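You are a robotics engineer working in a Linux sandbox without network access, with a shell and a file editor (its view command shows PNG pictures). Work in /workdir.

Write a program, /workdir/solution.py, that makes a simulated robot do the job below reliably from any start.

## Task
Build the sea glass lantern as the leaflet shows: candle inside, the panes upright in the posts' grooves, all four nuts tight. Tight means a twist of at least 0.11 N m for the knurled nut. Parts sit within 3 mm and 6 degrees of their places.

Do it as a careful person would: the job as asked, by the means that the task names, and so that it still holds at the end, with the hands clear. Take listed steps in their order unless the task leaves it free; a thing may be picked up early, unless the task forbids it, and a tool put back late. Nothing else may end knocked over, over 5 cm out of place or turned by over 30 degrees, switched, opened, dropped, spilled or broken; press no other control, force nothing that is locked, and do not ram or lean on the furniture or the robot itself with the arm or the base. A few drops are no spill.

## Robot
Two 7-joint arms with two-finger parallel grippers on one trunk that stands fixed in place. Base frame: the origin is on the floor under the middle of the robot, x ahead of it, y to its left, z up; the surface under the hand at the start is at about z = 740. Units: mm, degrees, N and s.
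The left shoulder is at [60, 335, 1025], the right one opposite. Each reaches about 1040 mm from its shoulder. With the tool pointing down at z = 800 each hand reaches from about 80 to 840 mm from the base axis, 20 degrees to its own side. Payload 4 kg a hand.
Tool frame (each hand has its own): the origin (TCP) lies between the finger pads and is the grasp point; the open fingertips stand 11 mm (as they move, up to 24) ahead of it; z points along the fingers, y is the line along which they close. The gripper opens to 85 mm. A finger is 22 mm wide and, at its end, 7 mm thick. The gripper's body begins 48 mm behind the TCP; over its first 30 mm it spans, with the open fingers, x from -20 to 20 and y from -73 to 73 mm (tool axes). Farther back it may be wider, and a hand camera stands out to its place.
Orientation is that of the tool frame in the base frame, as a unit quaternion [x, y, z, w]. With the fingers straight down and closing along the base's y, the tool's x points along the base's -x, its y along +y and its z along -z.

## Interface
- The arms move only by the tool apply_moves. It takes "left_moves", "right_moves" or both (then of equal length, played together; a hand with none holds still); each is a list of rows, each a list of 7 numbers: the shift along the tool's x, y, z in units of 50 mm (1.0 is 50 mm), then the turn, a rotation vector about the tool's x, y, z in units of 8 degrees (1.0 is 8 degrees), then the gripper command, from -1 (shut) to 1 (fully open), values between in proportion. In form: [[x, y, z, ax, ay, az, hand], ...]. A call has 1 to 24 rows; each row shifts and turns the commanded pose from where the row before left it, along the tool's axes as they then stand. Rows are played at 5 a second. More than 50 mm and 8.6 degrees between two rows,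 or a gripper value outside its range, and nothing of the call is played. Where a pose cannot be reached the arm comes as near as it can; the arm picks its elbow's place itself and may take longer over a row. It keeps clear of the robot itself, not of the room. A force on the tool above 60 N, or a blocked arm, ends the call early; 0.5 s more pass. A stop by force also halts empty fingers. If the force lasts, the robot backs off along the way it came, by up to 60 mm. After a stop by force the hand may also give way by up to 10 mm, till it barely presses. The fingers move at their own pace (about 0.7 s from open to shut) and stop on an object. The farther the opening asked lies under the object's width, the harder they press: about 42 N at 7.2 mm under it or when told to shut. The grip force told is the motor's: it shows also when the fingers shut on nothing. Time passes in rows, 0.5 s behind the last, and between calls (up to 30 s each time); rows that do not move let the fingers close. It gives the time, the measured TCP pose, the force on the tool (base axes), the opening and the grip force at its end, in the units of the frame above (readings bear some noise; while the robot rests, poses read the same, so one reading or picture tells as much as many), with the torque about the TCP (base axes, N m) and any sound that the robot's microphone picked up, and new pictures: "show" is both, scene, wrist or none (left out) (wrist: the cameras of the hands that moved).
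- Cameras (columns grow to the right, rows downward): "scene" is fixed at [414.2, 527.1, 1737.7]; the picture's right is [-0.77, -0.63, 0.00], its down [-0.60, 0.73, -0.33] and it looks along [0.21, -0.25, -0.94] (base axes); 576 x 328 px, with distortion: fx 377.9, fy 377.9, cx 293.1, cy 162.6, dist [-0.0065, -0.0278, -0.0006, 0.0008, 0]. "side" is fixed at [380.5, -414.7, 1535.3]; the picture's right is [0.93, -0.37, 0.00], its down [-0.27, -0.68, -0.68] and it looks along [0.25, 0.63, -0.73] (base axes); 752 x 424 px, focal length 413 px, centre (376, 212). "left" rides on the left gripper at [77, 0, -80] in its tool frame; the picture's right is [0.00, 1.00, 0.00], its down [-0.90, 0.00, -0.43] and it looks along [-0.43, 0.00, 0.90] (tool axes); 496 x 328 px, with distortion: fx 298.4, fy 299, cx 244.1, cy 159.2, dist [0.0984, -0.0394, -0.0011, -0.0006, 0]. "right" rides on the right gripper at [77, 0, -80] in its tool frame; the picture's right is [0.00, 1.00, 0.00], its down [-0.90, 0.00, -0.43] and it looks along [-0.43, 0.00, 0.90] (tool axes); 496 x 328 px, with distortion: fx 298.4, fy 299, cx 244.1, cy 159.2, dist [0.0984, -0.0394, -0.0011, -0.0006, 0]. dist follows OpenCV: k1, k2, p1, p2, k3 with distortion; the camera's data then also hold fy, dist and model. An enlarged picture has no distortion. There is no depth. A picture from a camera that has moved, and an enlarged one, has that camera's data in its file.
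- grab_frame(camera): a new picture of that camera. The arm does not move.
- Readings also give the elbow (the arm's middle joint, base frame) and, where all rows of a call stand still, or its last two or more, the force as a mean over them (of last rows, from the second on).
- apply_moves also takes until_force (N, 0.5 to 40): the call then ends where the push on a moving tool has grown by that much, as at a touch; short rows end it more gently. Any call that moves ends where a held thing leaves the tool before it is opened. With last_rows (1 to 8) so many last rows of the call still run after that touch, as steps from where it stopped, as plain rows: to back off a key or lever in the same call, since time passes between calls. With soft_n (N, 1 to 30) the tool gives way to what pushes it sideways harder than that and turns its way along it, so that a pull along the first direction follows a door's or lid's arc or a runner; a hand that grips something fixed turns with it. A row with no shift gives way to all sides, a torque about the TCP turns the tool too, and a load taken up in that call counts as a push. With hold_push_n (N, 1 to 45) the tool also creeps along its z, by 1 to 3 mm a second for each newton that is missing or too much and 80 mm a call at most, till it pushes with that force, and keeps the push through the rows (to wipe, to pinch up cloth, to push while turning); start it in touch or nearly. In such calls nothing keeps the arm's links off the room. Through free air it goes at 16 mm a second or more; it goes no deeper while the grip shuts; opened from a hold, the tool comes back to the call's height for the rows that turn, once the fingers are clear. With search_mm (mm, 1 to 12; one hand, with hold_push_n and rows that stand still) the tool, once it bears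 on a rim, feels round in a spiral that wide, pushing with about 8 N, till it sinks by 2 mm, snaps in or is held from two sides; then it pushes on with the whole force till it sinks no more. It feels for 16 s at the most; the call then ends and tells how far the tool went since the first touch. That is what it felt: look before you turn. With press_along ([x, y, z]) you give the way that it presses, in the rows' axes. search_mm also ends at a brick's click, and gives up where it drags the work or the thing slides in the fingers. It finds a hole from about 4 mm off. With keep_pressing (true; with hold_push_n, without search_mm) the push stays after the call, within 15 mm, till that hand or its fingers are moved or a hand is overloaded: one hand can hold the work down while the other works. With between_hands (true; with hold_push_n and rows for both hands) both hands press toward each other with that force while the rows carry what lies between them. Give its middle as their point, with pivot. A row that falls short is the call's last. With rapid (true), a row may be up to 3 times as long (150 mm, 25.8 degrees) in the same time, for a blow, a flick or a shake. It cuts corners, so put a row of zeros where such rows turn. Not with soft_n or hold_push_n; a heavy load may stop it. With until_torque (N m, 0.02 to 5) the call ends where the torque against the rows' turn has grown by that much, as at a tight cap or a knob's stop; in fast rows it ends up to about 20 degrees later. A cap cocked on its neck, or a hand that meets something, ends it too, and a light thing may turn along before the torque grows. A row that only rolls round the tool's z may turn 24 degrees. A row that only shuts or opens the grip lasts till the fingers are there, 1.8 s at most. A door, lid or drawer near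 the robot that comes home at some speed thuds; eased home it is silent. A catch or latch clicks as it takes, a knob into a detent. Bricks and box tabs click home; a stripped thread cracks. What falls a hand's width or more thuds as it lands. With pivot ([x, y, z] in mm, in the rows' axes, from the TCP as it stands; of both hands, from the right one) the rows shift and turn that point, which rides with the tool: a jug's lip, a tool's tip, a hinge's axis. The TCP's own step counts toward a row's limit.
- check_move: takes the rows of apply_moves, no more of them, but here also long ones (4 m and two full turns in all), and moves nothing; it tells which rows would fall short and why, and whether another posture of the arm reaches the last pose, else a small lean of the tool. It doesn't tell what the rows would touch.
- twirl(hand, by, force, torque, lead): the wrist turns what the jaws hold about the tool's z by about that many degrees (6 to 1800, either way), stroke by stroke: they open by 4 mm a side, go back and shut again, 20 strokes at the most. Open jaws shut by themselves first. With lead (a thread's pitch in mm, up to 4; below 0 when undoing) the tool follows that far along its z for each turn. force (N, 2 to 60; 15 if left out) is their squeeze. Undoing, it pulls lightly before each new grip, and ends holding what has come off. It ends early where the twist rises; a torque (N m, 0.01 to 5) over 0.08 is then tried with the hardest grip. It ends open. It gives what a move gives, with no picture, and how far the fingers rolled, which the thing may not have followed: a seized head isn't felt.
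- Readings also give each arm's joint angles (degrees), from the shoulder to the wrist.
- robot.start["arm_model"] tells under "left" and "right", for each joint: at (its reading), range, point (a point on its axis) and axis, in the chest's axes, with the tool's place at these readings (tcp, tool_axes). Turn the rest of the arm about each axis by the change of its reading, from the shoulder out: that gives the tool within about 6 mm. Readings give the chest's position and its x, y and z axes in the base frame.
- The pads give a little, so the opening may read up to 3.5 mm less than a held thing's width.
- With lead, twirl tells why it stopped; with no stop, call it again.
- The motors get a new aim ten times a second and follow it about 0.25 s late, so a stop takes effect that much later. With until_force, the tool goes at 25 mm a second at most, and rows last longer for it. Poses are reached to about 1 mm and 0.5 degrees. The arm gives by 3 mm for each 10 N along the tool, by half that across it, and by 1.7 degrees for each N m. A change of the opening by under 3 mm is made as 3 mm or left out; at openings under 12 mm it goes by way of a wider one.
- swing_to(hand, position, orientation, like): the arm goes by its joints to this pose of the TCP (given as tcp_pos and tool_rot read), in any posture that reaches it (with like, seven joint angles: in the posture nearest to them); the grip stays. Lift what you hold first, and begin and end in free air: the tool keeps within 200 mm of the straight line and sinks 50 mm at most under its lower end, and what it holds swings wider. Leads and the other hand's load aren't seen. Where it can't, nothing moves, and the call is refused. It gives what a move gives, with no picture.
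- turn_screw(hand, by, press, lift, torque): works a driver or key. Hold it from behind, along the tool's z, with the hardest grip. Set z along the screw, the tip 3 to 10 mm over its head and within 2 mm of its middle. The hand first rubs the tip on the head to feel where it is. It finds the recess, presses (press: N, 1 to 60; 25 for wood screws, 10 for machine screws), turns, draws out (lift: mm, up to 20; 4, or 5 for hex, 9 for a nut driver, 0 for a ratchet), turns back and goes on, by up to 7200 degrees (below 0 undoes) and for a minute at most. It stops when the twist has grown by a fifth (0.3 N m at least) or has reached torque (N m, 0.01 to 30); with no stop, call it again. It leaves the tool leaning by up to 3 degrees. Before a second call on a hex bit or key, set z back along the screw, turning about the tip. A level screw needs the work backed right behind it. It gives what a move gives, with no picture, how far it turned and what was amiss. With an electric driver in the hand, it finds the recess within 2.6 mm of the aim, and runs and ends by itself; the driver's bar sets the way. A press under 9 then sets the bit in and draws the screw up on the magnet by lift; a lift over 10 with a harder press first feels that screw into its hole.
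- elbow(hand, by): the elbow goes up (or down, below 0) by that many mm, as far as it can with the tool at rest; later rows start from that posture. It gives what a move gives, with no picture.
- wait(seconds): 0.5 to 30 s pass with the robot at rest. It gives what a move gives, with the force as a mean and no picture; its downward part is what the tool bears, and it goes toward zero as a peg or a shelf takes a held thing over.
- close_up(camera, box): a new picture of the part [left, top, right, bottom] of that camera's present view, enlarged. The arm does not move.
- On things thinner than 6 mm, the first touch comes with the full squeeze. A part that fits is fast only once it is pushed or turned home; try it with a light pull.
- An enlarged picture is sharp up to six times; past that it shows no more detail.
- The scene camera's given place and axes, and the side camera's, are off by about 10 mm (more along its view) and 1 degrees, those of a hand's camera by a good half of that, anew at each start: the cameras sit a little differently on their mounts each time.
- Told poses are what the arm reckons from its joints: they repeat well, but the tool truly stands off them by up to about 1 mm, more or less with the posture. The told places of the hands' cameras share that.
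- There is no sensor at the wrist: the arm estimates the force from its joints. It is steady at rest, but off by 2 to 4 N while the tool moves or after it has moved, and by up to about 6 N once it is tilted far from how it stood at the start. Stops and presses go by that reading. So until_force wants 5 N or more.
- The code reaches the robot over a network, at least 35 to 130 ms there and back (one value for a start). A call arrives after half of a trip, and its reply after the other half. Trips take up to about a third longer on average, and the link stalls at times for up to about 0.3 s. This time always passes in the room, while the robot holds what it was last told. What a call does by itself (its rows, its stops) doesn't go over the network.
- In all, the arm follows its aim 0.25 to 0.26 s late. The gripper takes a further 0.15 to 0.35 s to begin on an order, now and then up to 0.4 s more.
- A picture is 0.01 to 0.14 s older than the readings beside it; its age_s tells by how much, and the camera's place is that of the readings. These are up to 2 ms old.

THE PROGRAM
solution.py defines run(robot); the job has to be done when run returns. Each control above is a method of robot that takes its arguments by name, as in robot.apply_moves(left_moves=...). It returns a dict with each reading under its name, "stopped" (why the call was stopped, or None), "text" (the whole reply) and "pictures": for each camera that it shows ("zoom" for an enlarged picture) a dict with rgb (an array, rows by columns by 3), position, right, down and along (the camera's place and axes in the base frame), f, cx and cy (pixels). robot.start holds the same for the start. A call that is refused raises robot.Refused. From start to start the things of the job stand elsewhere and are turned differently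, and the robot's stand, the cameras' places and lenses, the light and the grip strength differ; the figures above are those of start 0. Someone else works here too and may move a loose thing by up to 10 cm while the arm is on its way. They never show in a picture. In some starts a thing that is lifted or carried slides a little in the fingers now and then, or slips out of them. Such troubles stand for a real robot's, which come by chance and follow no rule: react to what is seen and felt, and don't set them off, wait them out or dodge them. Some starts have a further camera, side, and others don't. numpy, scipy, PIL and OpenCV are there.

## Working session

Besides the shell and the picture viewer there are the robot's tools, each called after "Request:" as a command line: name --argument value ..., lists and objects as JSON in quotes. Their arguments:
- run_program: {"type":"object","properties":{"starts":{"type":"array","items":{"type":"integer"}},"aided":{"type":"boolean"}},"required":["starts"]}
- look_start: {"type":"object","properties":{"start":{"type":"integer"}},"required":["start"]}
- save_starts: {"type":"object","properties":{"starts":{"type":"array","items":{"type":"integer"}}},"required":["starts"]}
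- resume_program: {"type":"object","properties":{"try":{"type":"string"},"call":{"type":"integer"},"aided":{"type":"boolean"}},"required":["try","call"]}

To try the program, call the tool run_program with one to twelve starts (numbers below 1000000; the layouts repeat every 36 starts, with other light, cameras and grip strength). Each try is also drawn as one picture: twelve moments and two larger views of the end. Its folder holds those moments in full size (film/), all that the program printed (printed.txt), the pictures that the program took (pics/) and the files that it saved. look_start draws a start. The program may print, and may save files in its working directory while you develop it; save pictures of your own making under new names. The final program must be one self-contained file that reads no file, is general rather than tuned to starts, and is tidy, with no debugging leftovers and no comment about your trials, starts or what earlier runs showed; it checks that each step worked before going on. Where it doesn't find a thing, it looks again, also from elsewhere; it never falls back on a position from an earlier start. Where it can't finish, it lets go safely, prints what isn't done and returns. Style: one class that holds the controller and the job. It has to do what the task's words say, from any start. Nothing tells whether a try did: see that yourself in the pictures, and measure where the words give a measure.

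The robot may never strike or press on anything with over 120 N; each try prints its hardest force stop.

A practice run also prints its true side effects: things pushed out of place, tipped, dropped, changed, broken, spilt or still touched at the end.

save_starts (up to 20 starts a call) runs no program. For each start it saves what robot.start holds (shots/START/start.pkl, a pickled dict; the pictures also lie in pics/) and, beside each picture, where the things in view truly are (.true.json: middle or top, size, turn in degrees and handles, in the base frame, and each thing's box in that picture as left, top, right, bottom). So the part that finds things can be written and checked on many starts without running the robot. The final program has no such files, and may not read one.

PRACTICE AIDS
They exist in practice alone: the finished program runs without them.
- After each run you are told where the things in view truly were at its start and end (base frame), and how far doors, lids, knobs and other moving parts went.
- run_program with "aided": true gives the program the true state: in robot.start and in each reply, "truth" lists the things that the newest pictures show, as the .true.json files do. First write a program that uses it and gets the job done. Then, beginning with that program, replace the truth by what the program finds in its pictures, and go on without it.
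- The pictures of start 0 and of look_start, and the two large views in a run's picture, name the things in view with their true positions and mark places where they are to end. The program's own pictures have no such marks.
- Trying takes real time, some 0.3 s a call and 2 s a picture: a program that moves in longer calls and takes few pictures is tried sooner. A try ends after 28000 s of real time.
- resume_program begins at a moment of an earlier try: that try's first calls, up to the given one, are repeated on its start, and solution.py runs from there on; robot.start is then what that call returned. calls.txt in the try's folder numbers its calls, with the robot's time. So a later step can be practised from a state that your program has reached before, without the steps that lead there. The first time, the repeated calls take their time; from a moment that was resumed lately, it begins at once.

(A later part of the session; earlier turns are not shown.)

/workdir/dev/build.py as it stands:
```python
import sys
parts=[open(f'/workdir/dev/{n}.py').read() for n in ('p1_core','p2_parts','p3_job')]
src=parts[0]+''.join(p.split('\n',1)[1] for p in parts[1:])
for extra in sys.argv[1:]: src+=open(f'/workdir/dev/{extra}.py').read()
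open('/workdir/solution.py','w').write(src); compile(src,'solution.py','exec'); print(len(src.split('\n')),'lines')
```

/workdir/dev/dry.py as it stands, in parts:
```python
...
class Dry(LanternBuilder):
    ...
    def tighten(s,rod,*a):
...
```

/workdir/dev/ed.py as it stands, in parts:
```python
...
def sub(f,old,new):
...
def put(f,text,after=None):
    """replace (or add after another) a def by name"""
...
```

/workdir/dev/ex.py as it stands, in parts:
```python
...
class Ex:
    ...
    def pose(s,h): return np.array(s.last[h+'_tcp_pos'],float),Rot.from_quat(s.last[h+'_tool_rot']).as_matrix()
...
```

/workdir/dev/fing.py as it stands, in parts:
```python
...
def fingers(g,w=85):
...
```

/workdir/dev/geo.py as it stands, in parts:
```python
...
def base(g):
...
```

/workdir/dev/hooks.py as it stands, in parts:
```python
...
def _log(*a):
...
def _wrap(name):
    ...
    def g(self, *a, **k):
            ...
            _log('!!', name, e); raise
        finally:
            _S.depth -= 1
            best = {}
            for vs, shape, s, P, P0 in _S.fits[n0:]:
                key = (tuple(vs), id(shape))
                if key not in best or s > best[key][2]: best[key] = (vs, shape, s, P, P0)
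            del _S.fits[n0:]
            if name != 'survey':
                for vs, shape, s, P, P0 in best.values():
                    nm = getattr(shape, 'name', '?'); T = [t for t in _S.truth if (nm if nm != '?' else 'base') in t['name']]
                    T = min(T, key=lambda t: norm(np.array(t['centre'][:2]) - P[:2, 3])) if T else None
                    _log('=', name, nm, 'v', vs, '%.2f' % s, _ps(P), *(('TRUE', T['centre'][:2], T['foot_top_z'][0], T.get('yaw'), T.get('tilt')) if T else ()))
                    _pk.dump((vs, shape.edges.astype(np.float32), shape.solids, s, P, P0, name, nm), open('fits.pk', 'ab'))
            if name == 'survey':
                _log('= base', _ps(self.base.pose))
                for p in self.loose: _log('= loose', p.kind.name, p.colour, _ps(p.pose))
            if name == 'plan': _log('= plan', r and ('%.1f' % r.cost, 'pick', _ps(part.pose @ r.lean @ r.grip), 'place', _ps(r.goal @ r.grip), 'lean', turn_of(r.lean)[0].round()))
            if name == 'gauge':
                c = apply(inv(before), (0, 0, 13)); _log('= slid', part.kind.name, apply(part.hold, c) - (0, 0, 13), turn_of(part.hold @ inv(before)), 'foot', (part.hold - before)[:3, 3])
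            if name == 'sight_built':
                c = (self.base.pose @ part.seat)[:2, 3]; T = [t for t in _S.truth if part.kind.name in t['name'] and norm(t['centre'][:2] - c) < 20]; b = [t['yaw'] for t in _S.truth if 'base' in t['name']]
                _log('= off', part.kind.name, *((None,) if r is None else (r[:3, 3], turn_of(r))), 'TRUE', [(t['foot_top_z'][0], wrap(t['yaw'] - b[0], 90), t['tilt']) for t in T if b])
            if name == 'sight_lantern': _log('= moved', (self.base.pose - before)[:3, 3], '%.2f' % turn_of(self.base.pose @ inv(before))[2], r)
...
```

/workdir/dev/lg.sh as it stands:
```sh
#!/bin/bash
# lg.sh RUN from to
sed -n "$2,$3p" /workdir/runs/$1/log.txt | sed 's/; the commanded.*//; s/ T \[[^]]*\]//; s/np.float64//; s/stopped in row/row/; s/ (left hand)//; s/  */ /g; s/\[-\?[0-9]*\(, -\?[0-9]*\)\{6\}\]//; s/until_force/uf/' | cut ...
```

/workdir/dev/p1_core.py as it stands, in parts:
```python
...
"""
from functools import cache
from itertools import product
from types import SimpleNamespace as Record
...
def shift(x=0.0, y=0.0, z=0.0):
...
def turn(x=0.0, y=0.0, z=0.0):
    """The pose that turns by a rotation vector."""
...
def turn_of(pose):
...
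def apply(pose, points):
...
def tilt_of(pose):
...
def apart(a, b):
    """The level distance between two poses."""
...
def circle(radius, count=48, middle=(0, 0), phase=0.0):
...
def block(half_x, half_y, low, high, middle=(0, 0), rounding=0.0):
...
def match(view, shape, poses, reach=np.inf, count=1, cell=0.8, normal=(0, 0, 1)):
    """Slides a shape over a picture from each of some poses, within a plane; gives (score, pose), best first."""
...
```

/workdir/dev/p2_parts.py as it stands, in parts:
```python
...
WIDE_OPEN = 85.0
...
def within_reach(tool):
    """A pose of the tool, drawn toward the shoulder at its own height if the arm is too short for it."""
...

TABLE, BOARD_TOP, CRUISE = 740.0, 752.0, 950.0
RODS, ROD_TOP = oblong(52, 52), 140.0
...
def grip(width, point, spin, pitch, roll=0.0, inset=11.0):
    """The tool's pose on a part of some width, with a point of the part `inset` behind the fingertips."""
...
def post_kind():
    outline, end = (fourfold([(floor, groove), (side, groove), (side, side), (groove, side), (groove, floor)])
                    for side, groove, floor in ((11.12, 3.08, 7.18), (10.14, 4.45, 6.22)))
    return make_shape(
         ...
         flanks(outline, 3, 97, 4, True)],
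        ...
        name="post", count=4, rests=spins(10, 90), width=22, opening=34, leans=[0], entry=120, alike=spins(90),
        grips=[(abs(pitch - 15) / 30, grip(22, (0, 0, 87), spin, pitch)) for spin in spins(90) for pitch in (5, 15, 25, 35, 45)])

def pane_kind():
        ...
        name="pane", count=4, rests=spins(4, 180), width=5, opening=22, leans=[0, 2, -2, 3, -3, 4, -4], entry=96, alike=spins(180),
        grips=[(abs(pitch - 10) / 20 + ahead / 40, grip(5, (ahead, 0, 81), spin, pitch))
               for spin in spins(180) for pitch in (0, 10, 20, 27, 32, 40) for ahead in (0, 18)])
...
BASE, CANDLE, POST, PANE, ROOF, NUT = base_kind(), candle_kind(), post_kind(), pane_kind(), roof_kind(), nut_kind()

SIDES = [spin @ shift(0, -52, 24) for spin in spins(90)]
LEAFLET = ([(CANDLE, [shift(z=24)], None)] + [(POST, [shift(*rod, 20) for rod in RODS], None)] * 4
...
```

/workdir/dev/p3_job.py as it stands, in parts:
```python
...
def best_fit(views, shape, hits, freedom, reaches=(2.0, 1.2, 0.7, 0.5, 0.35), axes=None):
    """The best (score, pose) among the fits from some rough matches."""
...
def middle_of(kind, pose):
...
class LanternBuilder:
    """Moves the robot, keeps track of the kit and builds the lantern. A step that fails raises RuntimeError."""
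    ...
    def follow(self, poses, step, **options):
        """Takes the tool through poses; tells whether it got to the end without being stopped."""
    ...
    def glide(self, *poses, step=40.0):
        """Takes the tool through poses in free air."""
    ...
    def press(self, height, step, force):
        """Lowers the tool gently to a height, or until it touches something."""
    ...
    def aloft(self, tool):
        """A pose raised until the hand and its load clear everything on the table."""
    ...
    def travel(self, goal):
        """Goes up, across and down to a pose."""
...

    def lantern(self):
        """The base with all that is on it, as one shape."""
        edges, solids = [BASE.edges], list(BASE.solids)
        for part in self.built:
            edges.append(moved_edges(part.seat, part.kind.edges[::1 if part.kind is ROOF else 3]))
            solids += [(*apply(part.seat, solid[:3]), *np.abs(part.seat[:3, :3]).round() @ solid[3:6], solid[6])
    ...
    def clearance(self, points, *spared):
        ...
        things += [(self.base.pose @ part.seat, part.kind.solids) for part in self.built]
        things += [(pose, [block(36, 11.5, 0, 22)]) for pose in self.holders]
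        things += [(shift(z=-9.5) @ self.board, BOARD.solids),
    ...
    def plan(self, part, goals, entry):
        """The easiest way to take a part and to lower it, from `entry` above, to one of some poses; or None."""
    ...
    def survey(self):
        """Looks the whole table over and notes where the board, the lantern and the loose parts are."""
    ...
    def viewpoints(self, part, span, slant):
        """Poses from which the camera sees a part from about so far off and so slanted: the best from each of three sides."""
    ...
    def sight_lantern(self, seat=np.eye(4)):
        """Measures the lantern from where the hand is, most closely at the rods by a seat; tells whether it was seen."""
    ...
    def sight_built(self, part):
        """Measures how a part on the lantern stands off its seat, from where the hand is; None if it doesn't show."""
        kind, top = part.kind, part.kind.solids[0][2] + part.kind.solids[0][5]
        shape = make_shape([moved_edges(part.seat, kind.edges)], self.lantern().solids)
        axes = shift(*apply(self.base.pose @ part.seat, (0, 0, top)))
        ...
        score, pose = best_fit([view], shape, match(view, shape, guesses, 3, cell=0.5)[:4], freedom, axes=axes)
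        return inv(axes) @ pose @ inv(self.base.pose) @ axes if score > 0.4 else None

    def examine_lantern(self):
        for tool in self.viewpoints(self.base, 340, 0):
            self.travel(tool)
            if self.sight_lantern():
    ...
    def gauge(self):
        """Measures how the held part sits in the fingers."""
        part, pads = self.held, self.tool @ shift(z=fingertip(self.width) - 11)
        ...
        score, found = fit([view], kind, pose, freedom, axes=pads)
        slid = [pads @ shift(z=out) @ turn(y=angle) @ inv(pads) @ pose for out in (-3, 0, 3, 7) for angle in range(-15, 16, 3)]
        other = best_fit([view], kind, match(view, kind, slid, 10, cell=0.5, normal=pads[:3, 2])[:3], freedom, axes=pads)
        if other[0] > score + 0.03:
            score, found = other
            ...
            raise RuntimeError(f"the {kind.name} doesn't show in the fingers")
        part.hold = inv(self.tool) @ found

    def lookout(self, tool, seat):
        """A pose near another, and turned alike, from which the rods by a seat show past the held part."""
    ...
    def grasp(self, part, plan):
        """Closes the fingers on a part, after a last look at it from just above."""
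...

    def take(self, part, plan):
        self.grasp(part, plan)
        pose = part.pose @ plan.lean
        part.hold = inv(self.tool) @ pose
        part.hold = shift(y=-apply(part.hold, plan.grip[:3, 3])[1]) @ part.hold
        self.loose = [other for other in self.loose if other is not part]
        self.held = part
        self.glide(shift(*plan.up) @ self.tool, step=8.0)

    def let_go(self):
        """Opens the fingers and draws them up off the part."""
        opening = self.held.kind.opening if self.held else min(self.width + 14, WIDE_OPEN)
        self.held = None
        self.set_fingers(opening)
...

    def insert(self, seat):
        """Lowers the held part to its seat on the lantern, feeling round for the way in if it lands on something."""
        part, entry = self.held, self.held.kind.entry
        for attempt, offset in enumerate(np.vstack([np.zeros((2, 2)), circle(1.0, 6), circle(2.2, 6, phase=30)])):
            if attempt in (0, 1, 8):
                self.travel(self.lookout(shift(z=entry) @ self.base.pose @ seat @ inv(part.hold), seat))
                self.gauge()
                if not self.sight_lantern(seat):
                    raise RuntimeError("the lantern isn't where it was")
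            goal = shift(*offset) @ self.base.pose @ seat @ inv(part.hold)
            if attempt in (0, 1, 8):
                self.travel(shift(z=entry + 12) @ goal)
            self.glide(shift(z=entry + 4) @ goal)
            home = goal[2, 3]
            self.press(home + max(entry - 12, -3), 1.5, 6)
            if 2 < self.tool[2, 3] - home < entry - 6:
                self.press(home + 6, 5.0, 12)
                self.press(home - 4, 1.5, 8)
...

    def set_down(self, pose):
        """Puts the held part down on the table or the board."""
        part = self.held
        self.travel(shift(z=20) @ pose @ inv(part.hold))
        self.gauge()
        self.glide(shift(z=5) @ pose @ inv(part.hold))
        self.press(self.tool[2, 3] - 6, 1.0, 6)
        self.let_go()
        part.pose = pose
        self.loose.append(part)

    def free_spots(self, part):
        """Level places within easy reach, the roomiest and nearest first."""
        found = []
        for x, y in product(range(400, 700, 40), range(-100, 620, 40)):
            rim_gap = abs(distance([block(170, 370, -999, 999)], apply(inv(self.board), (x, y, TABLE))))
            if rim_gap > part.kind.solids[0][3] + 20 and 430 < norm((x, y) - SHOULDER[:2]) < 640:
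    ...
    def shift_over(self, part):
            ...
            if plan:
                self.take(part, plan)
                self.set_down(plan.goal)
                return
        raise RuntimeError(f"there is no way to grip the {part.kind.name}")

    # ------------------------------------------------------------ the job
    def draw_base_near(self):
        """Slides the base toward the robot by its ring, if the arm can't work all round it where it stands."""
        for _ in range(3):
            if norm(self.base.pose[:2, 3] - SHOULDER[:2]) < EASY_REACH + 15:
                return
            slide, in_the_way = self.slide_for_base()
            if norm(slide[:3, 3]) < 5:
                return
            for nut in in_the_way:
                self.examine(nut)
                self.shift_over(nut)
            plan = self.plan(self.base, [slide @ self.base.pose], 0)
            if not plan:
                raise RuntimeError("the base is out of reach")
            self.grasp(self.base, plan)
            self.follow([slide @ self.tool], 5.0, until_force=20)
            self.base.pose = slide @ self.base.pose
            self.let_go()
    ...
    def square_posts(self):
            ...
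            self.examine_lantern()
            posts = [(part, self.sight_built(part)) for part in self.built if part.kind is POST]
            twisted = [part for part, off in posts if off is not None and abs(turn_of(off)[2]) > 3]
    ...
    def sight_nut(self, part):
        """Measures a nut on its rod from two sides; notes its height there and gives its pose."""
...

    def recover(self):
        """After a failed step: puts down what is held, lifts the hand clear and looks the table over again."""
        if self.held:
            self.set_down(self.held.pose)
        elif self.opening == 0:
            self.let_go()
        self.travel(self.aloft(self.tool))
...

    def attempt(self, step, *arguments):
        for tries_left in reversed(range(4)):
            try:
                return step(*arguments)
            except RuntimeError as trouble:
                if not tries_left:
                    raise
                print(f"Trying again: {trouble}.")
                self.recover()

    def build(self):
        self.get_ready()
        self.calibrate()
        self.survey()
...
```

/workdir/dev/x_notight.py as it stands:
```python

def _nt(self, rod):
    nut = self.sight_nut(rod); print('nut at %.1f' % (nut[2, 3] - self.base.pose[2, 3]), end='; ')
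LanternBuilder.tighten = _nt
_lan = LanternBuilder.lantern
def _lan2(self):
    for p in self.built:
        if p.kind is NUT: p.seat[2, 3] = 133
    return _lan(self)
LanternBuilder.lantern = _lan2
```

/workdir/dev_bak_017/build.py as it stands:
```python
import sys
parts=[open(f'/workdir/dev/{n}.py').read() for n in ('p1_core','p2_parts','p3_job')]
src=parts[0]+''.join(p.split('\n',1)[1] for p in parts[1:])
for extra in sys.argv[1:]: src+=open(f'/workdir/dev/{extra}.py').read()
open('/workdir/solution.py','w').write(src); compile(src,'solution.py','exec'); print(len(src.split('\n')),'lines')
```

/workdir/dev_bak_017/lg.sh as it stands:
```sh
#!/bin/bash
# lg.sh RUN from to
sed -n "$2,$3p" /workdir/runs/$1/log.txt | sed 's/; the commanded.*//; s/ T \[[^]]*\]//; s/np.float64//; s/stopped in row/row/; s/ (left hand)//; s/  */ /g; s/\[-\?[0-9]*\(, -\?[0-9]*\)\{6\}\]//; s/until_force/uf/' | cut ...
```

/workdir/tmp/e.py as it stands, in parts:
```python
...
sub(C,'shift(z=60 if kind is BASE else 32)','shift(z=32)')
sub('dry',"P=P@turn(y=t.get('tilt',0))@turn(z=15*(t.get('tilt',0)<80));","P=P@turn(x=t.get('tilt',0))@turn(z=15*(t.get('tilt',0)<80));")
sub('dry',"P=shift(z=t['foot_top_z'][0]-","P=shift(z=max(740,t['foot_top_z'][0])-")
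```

```bash
cd /workdir && dev/lg.sh 023_start94 1 60 130 | grep -v 'sight_lantern\|moved'
```

```text
 0.0 = sight_built ? v [1] 0.96 [592.99 248.91 752.39] y-169.3 t0.2 TRUE [593.0, 249.0] 752.0 -169.0 0
 0.0 = off pane [0.2 1. 0.13] [-0.03 0.19 0.04] TRUE [(776.0, 0.0, 0)]
 0.0 > square_posts rt253
 394.2 .2 apply 6 [558.8 247.5 983.3] F [1.4, -0.5, 0.2] w 22.1 0.1  
 394.2 = sight_built ? v [5] 0.81 [592.85 249.46 752.65] y-168.4 t0.2 TRUE [593.0, 249.0] 752.0 -169.0 0
 394.2 = off post [0.27 0.23 0.01] [-0.07 -0.18 0.97] TRUE [(772.0, 1.0, 0)]
 394.2 = sight_built ? v [6] 0.87 [594.61 249.33 752.34] y-169.8 t0.2 TRUE [593.0, 249.0] 752.0 -169.0 0
 394.2 = off post [0.58 0.23 0.01] [ 0. -0.24 -0.41] TRUE [(772.0, -1.0, 0)]
 394.2 = sight_built ? v [7] 0.79 [594.81 249.59 752.33] y-169.0 t0.3 TRUE [593.0, 249.0] 752.0 -169.0 0
 394.2 = off post [0.54 1.07 0.03] [ 0.06 -0.3 0.38] TRUE [(772.0, 0.0, 0)]
 394.2 = sight_built ? v [8] 0.00 [590.39 243.09 752.58] y-176.4 t0.0 TRUE [593.0, 249.0] 752.0 -169.0 0
 394.2 = off post None TRUE [(772.0, 6.0, 0)]
```

```bash
cd /workdir/dev && python3 - <<'E'
from ed import *
put(C,'''
    def examine_built(self, part):
        """Like sight_built, but goes to look from elsewhere if need be."""
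        off = self.sight_built(part)
        for tool in self.viewpoints(Record(kind=part.kind, pose=self.base.pose @ part.seat), 280, 5)[:2] if off is None else []:
            self.travel(tool)
            off = self.sight_built(part)
            if off is not None:
                break
        return off
''',after='sight_built')
sub(C,"posts = [(part, self.sight_built(part))","posts = [(part, self.examine_built(part))")
sub(C,'''    def examine_lantern(self):
''','''    def examine_lantern(self):
        self.opening = WIDE_OPEN
''')
E
cd ..; python3 dev/build.py hooks x_resume x_p
```

```text
1327 lines
```

Request:
resume_program --try "017_start94" --call 242 --aided true

```text
start 94: the program ran to its end; ended at 405 s after 21 calls; force stops 0; side effects: none; picture: runs/024_start94/film.png
truly, at the start (base frame, mm): lantern base middle [592.0, 249.0, 822.0], turned -170.0 degrees; flameless candle middle [645.0, 118.0, 781.0], turned 102.0 degrees; grooved post middle [541.0, 409.0, 802.0], turned -90.0 degrees; grooved post middle [611.0, 409.0, 802.0], turned -90.0 degrees; grooved post middle [681.0, 409.0, 802.0], turned -90.0 degrees; grooved post middle [751.0, 409.0, 802.0], turned -90.0 degrees; blue glass pane middle [681.0, 544.0, 799.0], turned -90.0 degrees; green glass pane middle [611.0, 544.0, 799.0], turned -90.0 degrees; green glass pane middle [751.0, 544.0, 799.0], turned -90.0 degrees; blue glass pane middle [541.0, 544.0, 799.0], turned -90.0 degrees; lantern roof middle [716.0, -11.0, 793.0], turned -90.0 degrees; knurled nut middle [447.0, 220.0, 746.0], turned -10.0 degrees; knurled nut middle [591.0, -155.0, 746.0], turned 15.0 degrees; knurled nut middle [496.0, -147.0, 746.0], turned 6.0 degrees;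 knurled nut middle [400.0, 78.0, 746.0], turned 38.0 degrees
truly, at the end (base frame, mm): lantern base middle [593.0, 249.0, 822.0], turned -169.0 degrees; flameless candle middle [594.0, 248.0, 805.0], turned 53.0 degrees; grooved post middle [532.0, 290.0, 822.0], turned -79.0 degrees; grooved post middle [635.0, 309.0, 822.0], turned -79.0 degrees; grooved post middle [654.0, 207.0, 822.0], turned -80.0 degrees; grooved post middle [551.0, 187.0, 822.0], turned -78.0 degrees; blue glass pane middle [584.0, 301.0, 823.0], turned -169.0 degrees; green glass pane middle [644.0, 259.0, 823.0], turned 100.0 degrees; green glass pane middle [541.0, 238.0, 823.0], turned 100.0 degrees; blue glass pane middle [603.0, 198.0, 823.0], turned -169.0 degrees; lantern roof middle [716.0, -11.0, 793.0], turned -90.0 degrees; knurled nut middle [591.0, -155.0, 746.0], turned 15.0 degrees; knurled nut middle [496.0, -147.0, 746.0], turned 6.0 degrees; knurled nut middle [400.0, 78.0, 746.0], turned 38.0 degrees; lantern work board middle [646.0, 244.0, 757.0], turned -90.0 degrees; lantern leaflet middle [925.0, 218.0, 873.0], turned -89.0 degrees
clock 404.3 real 12 pics 15
```

```bash
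cd /workdir && dev/lg.sh 024_start94 1 80 130 | grep -v 'sight_\|moved'
```

```text
 0.0 = off pane [0.17 0.99 0.12] [-0.03 0.16 0.04] TRUE [(776.0, 0.0, 0)]
 0.0 > square_posts rt1
 394.2 .2 apply 6 [558.6 247.1 983.3] F [1.3, -0.4, 0.0] w 85.2 0.1  
 394.2 = off post [0.24 0.22 0.01] [-0.09 -0.16 0.97] TRUE [(772.0, 1.0, 0)]
 394.2 = off post [0.59 0.23 0.01] [-0.01 -0.21 -0.37] TRUE [(772.0, -1.0, 0)]
 394.2 = off post [0.54 1.1 0.03] [ 0.03 -0.27 0.36] TRUE [(772.0, 0.0, 0)]
 394.2 = off post [-1.03 0.56 0.01] [0.21 0.03 6.32] TRUE [(772.0, 6.0, 0)]
 397.1 .10 apply 7 [505.7 284.9 907.4] F [1.1, -0.9, -1.8] w 10.3 0.1  
 398.4 .11 apply 4 [505.1 285. 883.2] F [1.6, -1.0, 0.7] w 10.3 0.0  
 400.4 .12 apply 7 {'uf': 6} [511.5 286. 883. ] F [-1.4, -1.7, 0.7] w 10.3 0.4  
 402.4 .13 apply 7 [505.7 285.3 924.1] F [-0.1, 0.3, -1.0] w 10.3 0.0  
 404.3 .14 apply 7 [559.4 247.2 983.2] F [-0.3, -0.3, 0.1] w 85.2 0.0  
 404.3 = off post [0.34 0.24 0.01] [-0.02 -0.08 1.02] TRUE [(772.0, 1.0, 0)]
 404.3 = off post [0.57 0.24 0.02] [ 0.06 -0.18 -0.42] TRUE [(772.0, -1.0, 0)]
 404.3 = off post [0.6 1.01 0.03] [ 0.15 -0.2 0.35] TRUE [(772.0, 0.0, 0)]
 404.3 = off post [0.28 0.8 0.01] [0.24 0.02 0.16] TRUE [(772.0, 0.0, 0)]
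```

```bash
cd /workdir/dev && python3 - <<'E'
from ed import *
sub(C,'''    def lantern(self):
        """The base with all that is on it, as one shape."""''','''    def lantern(self, *added):
        """The base with all that is on it, as one shape."""''')
sub(C,'''        for part in self.built:
            edges.append''','''        for part in self.built + list(added):
            edges.append''')
sub(C,"self.lantern().solids)","self.lantern(part).solids)")
sub(C,'''        """Measures how a part on the lantern stands off its seat, from where the hand is; None if it doesn't show."""''','''        """Measures a part at its seat on the lantern from where the hand is; tells whether it was seen."""''')
sub(C,"        return inv(axes) @ pose @ inv(self.base.pose) @ axes if score > 0.4 else None\n","        part.pose = (pose if score > 0.4 else self.base.pose) @ part.seat\n        return score > 0.4\n")
put(C,'''
    def examine_built(self, part):
        """Measures how a part stands off its seat on the lantern, from elsewhere if need be."""
        if not self.sight_built(part):
            for tool in self.viewpoints(part, 280, 5):
                self.travel(tool)
                if self.sight_built(part):
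                    break
            else:
                raise RuntimeError(f"the {part.kind.name} doesn't show in its place")
        return inv(self.base.pose @ part.seat) @ part.pose
''')
sub(C,'''            posts = [(part, self.examine_built(part)) for part in self.built if part.kind is POST]
            twisted = [part for part, off in posts if off is not None and abs(turn_of(off)[2]) > 3]
''','''            twisted = [part for part in self.built if part.kind is POST and abs(turn_of(self.examine_built(part))[2]) > 3]
''')
sub(C,'''        """Measures how the held part sits in the fingers."""''','''        """Measures how the held part sits in the fingers; gives how far it has slid down."""''')
sub(C,'''        slid = [pads @ shift(z=out) @ turn(y=angle) @ inv(pads) @ pose for out in (-3, 0, 3, 7) for angle in range(-15, 16, 3)]
        other = best_fit([view], kind, match(view, kind, slid, 10, cell=0.5, normal=pads[:3, 2])[:3], freedom, axes=pads)
''','''        slid = [shift(z=-down) @ pads @ turn(y=angle) @ inv(pads) @ pose
                for down in range(-3, 28, 3) for angle in (range(-15, 16, 3) if down in (0, 6) else (-2, 0, 2))]
        other = best_fit([view], kind, match(view, kind, slid, 6, cell=0.5, normal=pads[:3, 2])[:3], freedom, axes=pads)
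''')
sub(C,'''        part.hold = inv(self.tool) @ found
''','''        part.hold = inv(self.tool) @ found
        return pose[2, 3] - found[2, 3]
''')
put(C,'''
    def take(self, part, plan):
        """Grips a part, lifts it a little and looks whether it is held well."""
        self.grasp(part, plan)
        part.pose = part.pose @ plan.lean
        part.hold = inv(self.tool) @ part.pose
        part.hold = shift(y=-apply(part.hold, plan.grip[:3, 3])[1]) @ part.hold
        self.loose = [other for other in self.loose if other is not part]
        self.held = part
        self.glide(shift(*plan.up) @ self.tool, step=8.0)
        if self.gauge() > 12:
            raise RuntimeError(f"the {part.kind.name} has slid to the fingertips")
''')
put(C,'''
    def lower(self, pose, entry):
        """Lowers the held part to a pose, into a place that begins `entry` above it; backs out if it lands too high."""
        goal = pose @ inv(self.held.hold)
        home = goal[2, 3]
        if apart(self.tool, goal) > 8:
            self.travel(within_reach(shift(z=entry + 12) @ goal))
        self.glide(shift(z=entry + 4) @ goal)
        self.press(home + max(entry - 12, -3), 1.5, 6)
        if 2 < self.tool[2, 3] - home < entry - 6:
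            self.press(home + 6, 5.0, 12)
            self.press(home - 4, 1.5, 8)
        if self.tool[2, 3] - home < np.clip(entry / 3.5, 2, 15):
            return True
        self.glide(shift(z=home + entry + 12 - self.tool[2, 3]) @ self.tool, step=10.0)
        return False
''',after='let_go')
put(C,'''
    def insert(self, seat):
        """Brings the held part to its seat on the lantern, feeling round for the way in if it lands on something."""
        part, entry = self.held, self.held.kind.entry
        for offsets in FEELING:
            self.travel(self.lookout(shift(z=entry) @ self.base.pose @ seat @ inv(part.hold), seat))
            self.gauge()
            if not self.sight_lantern(seat):
                raise RuntimeError("the lantern isn't where it was")
            if any(self.lower(shift(*offset) @ self.base.pose @ seat, entry) for offset in offsets):
                break
        else:
            raise RuntimeError(f"the {part.kind.name} doesn't go into its place")
        if part.kind is ROOF:
            self.follow([shift(*offset, -1.5) @ self.tool for offset in [*circle(1.2, 8), (0, 0)]], 5.0)
        self.let_go()
''')
put(C,'''
    def set_down(self, pose):
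        """Puts the held part down on the table, on the board or into its holder."""
        part = self.held
        entry = HOLDER_HEIGHT if part.kind is PANE else 3
        for offsets in FEELING:
            if any(self.lower(shift(*offset) @ pose, entry) for offset in offsets):
                break
            with suppress(RuntimeError):
                self.gauge()
        else:
            self.press(self.tool[2, 3] - entry - 15, 1.5, 6)
        self.let_go()
        part.pose = pose
        self.loose.append(part)
''')
sub(A,"from functools import cache\n","from contextlib import suppress\nfrom functools import cache\n")
sub(B,"TABLE, BOARD_TOP, CRUISE = 740.0, 752.0, 950.0","TABLE, BOARD_TOP, HOLDER_HEIGHT, CRUISE = 740.0, 752.0, 22.0, 950.0")
sub(B,"SIDES = [","FEELING = [[(0, 0)], [(0, 0), *circle(1.0, 6)], circle(2.2, 6, phase=30)]\nSIDES = [")
sub(C,"block(36, 11.5, 0, 22)","block(36, 11.5, 0, HOLDER_HEIGHT)")
sub(C,'''        self.take(part, plan)
        self.insert(part.seat)
        self.let_go()
        self.built.append(part)
''','''        for _ in range(3):
            self.take(part, plan)
            try:
                self.insert(part.seat)
            except RuntimeError:
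                if self.held or apart(self.tool, self.base.pose @ part.seat) > 30:
                    raise
                self.let_go()
            off = self.examine_built(part)
            if norm((middle_of(kind, off) - middle_of(kind, turn()))[:2]) < 3.2 and (kind is not ROOF or tilt_of(off) < 1):
                self.built.append(part)
                return
            plan.lean, plan.up = turn(), (0, 0, 36)
        raise RuntimeError(f"the {kind.name} doesn't sit right")
''')
put(C,'''
    def recover(self):
        """After a failed step: puts down what is held, lifts the hand clear and looks the table over again."""
        self.empty_hand()
        self.survey()
''')
put(C,'''
    def empty_hand(self):
        if self.held:
            self.set_down(self.held.pose)
        elif self.opening == 0:
            self.let_go()
        self.travel(within_reach(self.aloft(self.tool)))
''',after='tighten')
put(C,'''
    def attempt(self, step, *arguments):
        """Does a step, and after a failure recovers and does it again, a few times."""
        for failures in range(5):
            try:
                if failures:
                    self.recover()
                return step(*arguments)
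            except (RuntimeError, self.robot.Refused) as trouble:
                if failures == 4:
                    raise
                print(f"Trying again: {trouble}.")
''')
sub(B,"grip(22, (0, 0, 87), spin, pitch)","grip(22, (0, 0, 83), spin, pitch)")
sub(B,"grip(5, (ahead, 0, 81), spin, pitch)","grip(5, (ahead, 0, 77), spin, pitch)")
s=open('hooks.py').read()
s=s.replace("*((None,) if r is None else (r[:3, 3], turn_of(r)))","r, middle_of(part.kind, inv(self.base.pose @ part.seat) @ part.pose)[:2], turn_of(inv(self.base.pose @ part.seat) @ part.pose)")
s=s.replace("            if name != 'survey':","            if name not in ('survey',):").replace("                    _log('=', name, nm,","                    if name != 'sight_built' or s < 0.6: _log('=', name, nm,")
open('hooks.py','w').write(s)
open('x_notight.py','w').write('''
def _nt(self, part):
    self.sight_nut(part); print('nut at %.1f' % part.seat[2, 3], end='; ')
LanternBuilder.tighten = _nt
''')
E
cd ..; sed -n '/def build/,$p' dev/p3_job.py; cat dev/dry.py
```

```text
    def build(self):
        self.get_ready()
        self.calibrate()
        self.survey()
        self.attempt(self.read_label)
        self.attempt(self.draw_base_near)
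        self.assemble()

    def assemble(self):
        for kind, seats, colour in LEAFLET[len(self.built):]:
            if kind is ROOF:
                self.attempt(self.square_posts)
            self.attempt(self.mount_part, kind, seats, colour)
            if kind is NUT:
                self.attempt(self.tighten, self.built[-1])


def run(robot):
    try:
        LanternBuilder(robot).build()
    except (RuntimeError, robot.Refused) as trouble:
        print(f"Not done: {trouble}.")
"""kinematic dry run on all layouts with vision stubbed"""
import sys,json,glob,pickle,time; sys.path.insert(0,'/workdir/dev')
from vt import NOM
from p3_job import *
def things(s):
    T={}
    for f in glob.glob(f'/workdir/shots/{s}/pics/*.true.json'):
        j=json.load(open(f))
        for t in (j if isinstance(j,list) else j['things']): T[(t['name'],tuple(t['centre']))]=t
    return list(T.values())
class Dry(LanternBuilder):
    def __init__(s,n):
        super().__init__(Record(start=pickle.load(open(f'/workdir/shots/{n}/start.pkl','rb')))); s.T=things(n); s.out=[]; s.n=0
    def get_ready(s): s.tool=placed(downward(0,10),(470,330,1020))
    def calibrate(s): s.mount=NOM; s.lens=Record(f=298.4,centre=np.array([244.,159]))
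    def follow(s,poses,step,**k): s.n+=len(s.rows(s.tool,poses,step))+2.5; s.tool=poses[-1]; s.width=max(s.opening,s.w if hasattr(s,'w') else 0); return True
    def picture(s,*a): return dict(rgb=np.zeros((324,496,3)),f=302.9,cx=248,cy=162)
    def survey(s,*a,**k):
        if s.board is not None: raise KeyError('resurvey')
        c=min(t['centre'] for t in s.T if 'post' in t['name']); s.board=shift(c[0]+105,c[1]-165,752)
        for t in s.T:
            for k in (BASE,CANDLE,POST,PANE,ROOF,NUT):
                if k.name in t['name']:
                    P=shift(*t['centre'][:2],t['foot_top_z'][0])@turn(z=90 if k is PANE else t.get('yaw') or 0)
                    if k is NUT:
                        P=P@turn(x=t.get('tilt',0))@turn(z=15*(t.get('tilt',0)<80)); P=shift(z=max(740,t['foot_top_z'][0])-apply(P,k.edges[:,:3])[:,2].min())@P
                    if k is BASE: s.base.pose=P
                    else: s.loose.append(Record(kind=k,pose=P,colour=t['name'].split()[0] if k is PANE else None))
        s.holders=[p.pose for p in s.loose if p.kind is PANE]; s.b0=s.base.pose
    def sight(s,*a,**k): return True
    sight_lantern=gauge=read_label=is_seated=sight
    def raise_elbow(s): pass
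    def attempt(s,f,*a): return f(*a)
    def tighten(s,rod,*a):
        t=placed(downward(0),apply(s.base.pose,(*rod,133+26+18)))
        if strain(t)==np.inf: s.out.append('NUTFAR%.0f'%norm(wrist_of(t)))
    def plan(s,part,*a):
        r=super().plan(part,*a); s.w=part.kind.width
        s.out.append(part.kind.name[:2]+('%.0f/%.0f'%(r.cost,180-tilt_of(r.grip))+('L%.0f'%abs(turn_of(r.lean)[0]) if abs(turn_of(r.lean)[0])>1 else '') if r else '--')); return r
if __name__=='__main__':
  for n in map(int,sys.argv[1:]) if sys.argv[1:] else range(36):
    d=Dry(n); t0=time.time()
    try: d.build()
    except (RuntimeError,KeyError) as e: d.out.append('FAIL %s'%e)
    print(n,'d%.0f>%.0f'%(apart(d.b0,d.base.pose),norm(d.base.pose[:2,3]-SHOULDER[:2])),' '.join(d.out),'%.0fs %.0fs'%(d.n/5,time.time()-t0),flush=True)
```

```bash
cd /workdir && python3 - <<'E'
s=open('dev/dry.py').read()
s=s.replace("sight_lantern=gauge=read_label=is_seated=sight","sight_lantern=gauge=read_label=sight\n    def examine_built(s,p): return np.eye(4)")
s=s.replace("def tighten(s,rod,*a):\n","def tighten(s,part,*a):\n        rod=part.seat[:2,3]\n")
s=s.replace("P=P@turn(x=t.get('tilt',0))@turn(z=15*(t.get('tilt',0)<80))","P=P@turn(y=t.get('tilt',0))")
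open('dev/dry.py','w').write(s)
E
(OMP_NUM_THREADS=1 python3 dev/dry.py $(seq 0 17) > tmp/d1.txt 2>&1 &) ; OMP_NUM_THREADS=1 timeout 560 python3 dev/dry.py $(seq 18 35) > tmp/d2.txt 2>&1; sleep 15; cat tmp/d1.txt tmp/d2.txt | cut -c1-200 | sed 's/\(nu-- \)\{2,\}/nu--* /g'
```

```text
0 d0>535 ca2/15 po1/15 po2/15 po1/15 po2/5 pa3/10 pa0/10 pa1/10 pa0/10 ro2/17 nu3/15 nu2/0 nu2/0 nu2/0 362s 8s
1 d0>622 ca1/0 po1/15 po1/15 po1/15 po1/15 pa2/10 pa1/10 pa0/10 pa2/10 ro3/17 nu2/0 nu2/0 nu3/0 nu3/0 347s 7s
2 d56>605 ba0/0 ca2/15 po1/15 po2/5 po2/15 po1/15 pa6/20L4 pa1/10 pa1/10 pa0/10 ro4/28 nu4/15 nu2/0 nu2/0 nu3/0 362s 7s
3 d0>606 ca2/15 po1/15 po1/5 po1/15 po1/15 pa5/20L4 pa1/10 pa0/10 pa1/10 ro5/20 nu3/0 nu2/0 nu2/0 nu3/0 351s 5s
4 d80>607 ba0/0 ca1/0 po1/15 po1/15 po1/15 po1/15 pa5/20L4 pa1/10 pa0/10 pa1/10 ro5/20 nu2/0 nu2/0 nu2/0 nu3/0 368s 7s
5 d0>604 ca1/0 po2/15 po1/15 po2/15 po1/15 pa13/32L4 pa3/10 pa0/10 pa2/10 ro4/16 nu4/0 nu2/0 nu2/0 nu2/0 353s 6s
6 d0>586 ca4/0 po1/15 po1/15 po1/15 po1/15 pa3/20 pa1/10 pa0/10 pa1/10 ro2/16 nu2/0 nu--* nu4/180 nu--* nu11/120 nu11/65 nu2/0 
7 d72>606 ba0/0 ca1/0 po2/15 po2/15 po1/15 po1/15 pa10/32L4 pa2/10 pa0/10 pa1/10 ro3/20 nu5/15 nu2/0 nu2/0 nu2/0 371s 6s
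8 d0>534 ca1/0 po1/15 po1/15 po1/15 po1/15 pa3/10 pa0/10 pa1/10 pa0/10 ro2/17 nu2/0 nu2/0 nu2/0 nu2/0 351s 7s
9 d96>602 nu0/0 ba1/0 ca2/15 po1/15 po1/15 po2/15 po1/15 pa6/20L4 pa1/10 pa2/10 pa0/10 ro4/28 nu2/0 nu2/0 nu2/0 nu2/0 374s 7s
10 d56>607 ba0/0 ca3/15 po1/15 po1/5 po2/5 po1/15 pa5/20L4 pa1/10 pa0/10 pa1/10 ro4/20 nu4/15 nu2/0 nu7/30 nu2/0 369s 8s
11 d0>592 ca2/15 po1/15 po2/5 po2/15 po1/15 pa2/10 pa1/10 pa0/10 pa1/10 ro2/17 nu2/0 nu2/0 nu2/0 nu3/0 354s 7s
12 d72>607 nu0/0 ba0/0 ca7/15 po1/15 po1/15 po1/15 po1/15 pa6/20L4 pa1/10 pa1/10 pa0/10 ro4/28 nu2/0 nu2/0 nu2/0 nu3/0 377s 7s
13 d0>574 ca1/0 po1/15 po1/15 po2/5 po1/15 pa8/27L4 pa1/10 pa1/10 pa0/10 ro4/20 nu2/0 nu2/0 nu2/0 nu2/0 351s 7s
14 d24>607 ba0/0 ca1/0 po1/15 po1/15 po1/15 po1/15 pa2/10 pa0/10 pa1/10 pa0/10 ro3/25 nu2/0 nu2/0 nu2/0 nu3/0 361s 6s
15 d0>590 ca1/0 po1/15 po2/5 po1/15 po1/15 pa2/10 pa0/10 pa0/10 pa0/10 ro2/17 nu2/0 nu2/0 nu2/0 nu2/0 351s 6s
16 d0>554 ca1/0 po1/15 po1/15 po2/5 po1/15 pa2/10 pa0/10 pa0/10 pa0/10 ro2/17 nu2/0 nu2/0 nu2/0 nu2/0 351s 7s
17 d32>606 ba0/0 ca1/0 po1/15 po1/15 po1/15 po1/15 pa2/10 pa1/10 pa0/10 pa1/10 ro2/17 nu2/0 nu2/0 nu2/0 nu3/0 354s 7s
18 d0>601 ca1/0 po1/15 po1/15 po1/15 po1/15 pa2/10 pa1/10 pa0/10 pa1/10 ro3/17 nu2/0 nu2/0 nu2/0 nu3/0 349s 6s
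19 d56>617 ba0/0 ca1/0 po2/15 po1/15 po1/15 po1/15 pa10/32L4 pa2/10 pa0/10 pa2/10 ro3/16 nu2/0 nu2/0 nu7/30 nu3/0 365s 7s
20 d0>600 ca6/15 po1/15 po1/15 po1/15 po2/15 pa3/20 pa0/10 pa0/10 pa0/10 ro1/16 nu2/0 nu2/0 nu2/0 nu3/0 355s 6s
21 d0>592 ca3/0 po1/15 po1/15 po1/15 po1/15 pa2/10 pa1/10 pa0/10 pa1/10 ro2/17 nu2/0 nu2/0 nu2/0 nu2/0 349s 6s
22 d0>539 ca1/0 po1/15 po1/15 po1/15 po1/15 pa2/10 pa0/10 pa1/10 pa0/10 ro2/17 nu--* nu10/120 nu11/65 nu3/0 nu2/0 nu--* nu14/120 nu10/50 415s 7s
23 d0>602 ca1/0 po1/15 po1/15 po1/15 po1/15 pa2/10 pa1/10 pa0/10 pa1/10 ro3/17 nu2/0 nu2/0 nu2/0 nu2/0 346s 5s
24 d0>557 ca1/0 po1/15 po1/15 po1/15 po1/15 pa2/10 pa1/10 pa0/10 pa1/10 ro2/17 nu2/0 nu2/0 nu2/0 nu--* nu14/120 nu--* nu2/90 nu11/65 396s 8s
25 d0>622 ca1/0 po1/15 po1/15 po1/15 po1/15 pa2/10 pa1/10 pa0/10 pa1/10 ro3/17 nu2/0 nu2/0 nu2/0 nu3/0 349s 6s
26 d0>616 ca1/0 po1/15 po1/15 po1/15 po1/15 pa5/20L4 pa1/10 pa0/10 pa1/10 ro5/20 nu--* FAIL there is no way to grip the nut 27
27 d24>605 ba0/0 ca1/0 po1/15 po1/15 po1/15 po1/15 pa2/10 pa1/10 pa0/10 pa1/10 ro2/17 nu2/0 nu2/0 nu4/0 nu5/15 364s 7s
28 d32>608 ba0/0 ca3/15 po1/15 po1/15 po1/15 po1/15 pa2/10 pa1/10 pa0/10 pa1/10 ro2/17 nu2/0 nu2/0 nu2/0 nu3/0 360s 6s
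29 d0>574 ca1/0 po1/15 po2/15 po2/5 po1/15 pa2/10 pa1/10 pa0/10 pa1/0 ro2/17 nu3/15 nu2/0 nu2/0 nu2/0 352s 7s
30 d0>547 ca2/0 po1/15 po2/15 po1/15 po2/5 pa2/10 pa1/10 pa0/10 pa1/10 ro3/17 nu2/0 nu2/0 nu2/0 nu2/0 360s 7s
31 d0>599 ca1/0 po1/15 po1/15 po1/15 po1/15 pa4/10L2 pa0/10 pa1/10 pa0/10 ro1/16 nu2/0 nu2/0 nu2/0 nu2/0 339s 7s
32 d0>586 ca2/0 po1/15 po1/15 po1/15 po1/15 pa3/20 pa1/10 pa0/10 pa1/10 ro2/16 nu2/0 nu2/0 nu2/0 nu2/0 351s 6s
33 d0>600 ca2/15 po1/15 po1/15 po1/15 po1/15 pa2/10 pa1/10 pa0/10 pa2/10 ro3/17 nu2/0 nu2/0 nu2/0 nu2/0 346s 6s
34 d0>587 ca2/15 po1/15 po1/15 po1/15 po1/15 pa6/20L4 pa1/10 pa1/10 pa0/10 ro4/28 nu3/0 nu2/0 nu2/0 nu2/0 343s 7s
35 d0>594 ca2/15 po1/15 po2/15 po1/15 po2/5 pa5/20L4 pa2/10 pa0/10 pa1/10 ro5/20 nu5/30 nu2/0 nu2/0 nu--* FAIL there is no way
```

```bash
cd /workdir && sed -i "s/P=P@turn(y=t.get('tilt',0))/P=P@turn(z=-90)@turn(y=t.get('tilt',0))/" dev/dry.py && python3 dev/dry.py 6 26 35 | sed 's/\(nu-- \)\{2,\}/nu--* /g'; python3 dev/build.py hooks x_notight
```

```text
6 d0>586 ca4/0 po1/15 po1/15 po1/15 po1/15 pa3/20 pa1/10 pa0/10 pa1/10 ro2/16 nu2/0 nu--* nu4/180 nu--* nu11/120 nu11/65 nu2/0 nu2/0 405s 8s
26 d0>616 ca1/0 po1/15 po1/15 po1/15 po1/15 pa5/20L4 pa1/10 pa0/10 pa1/10 ro5/20 nu8/42 nu2/0 nu2/0 nu3/0 357s 4s
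35 d0>594 ca2/15 po1/15 po2/15 po1/15 po2/5 pa5/20L4 pa2/10 pa0/10 pa1/10 ro5/20 nu5/30 nu2/0 nu2/0 nu10/50 374s 5s
1355 lines
```

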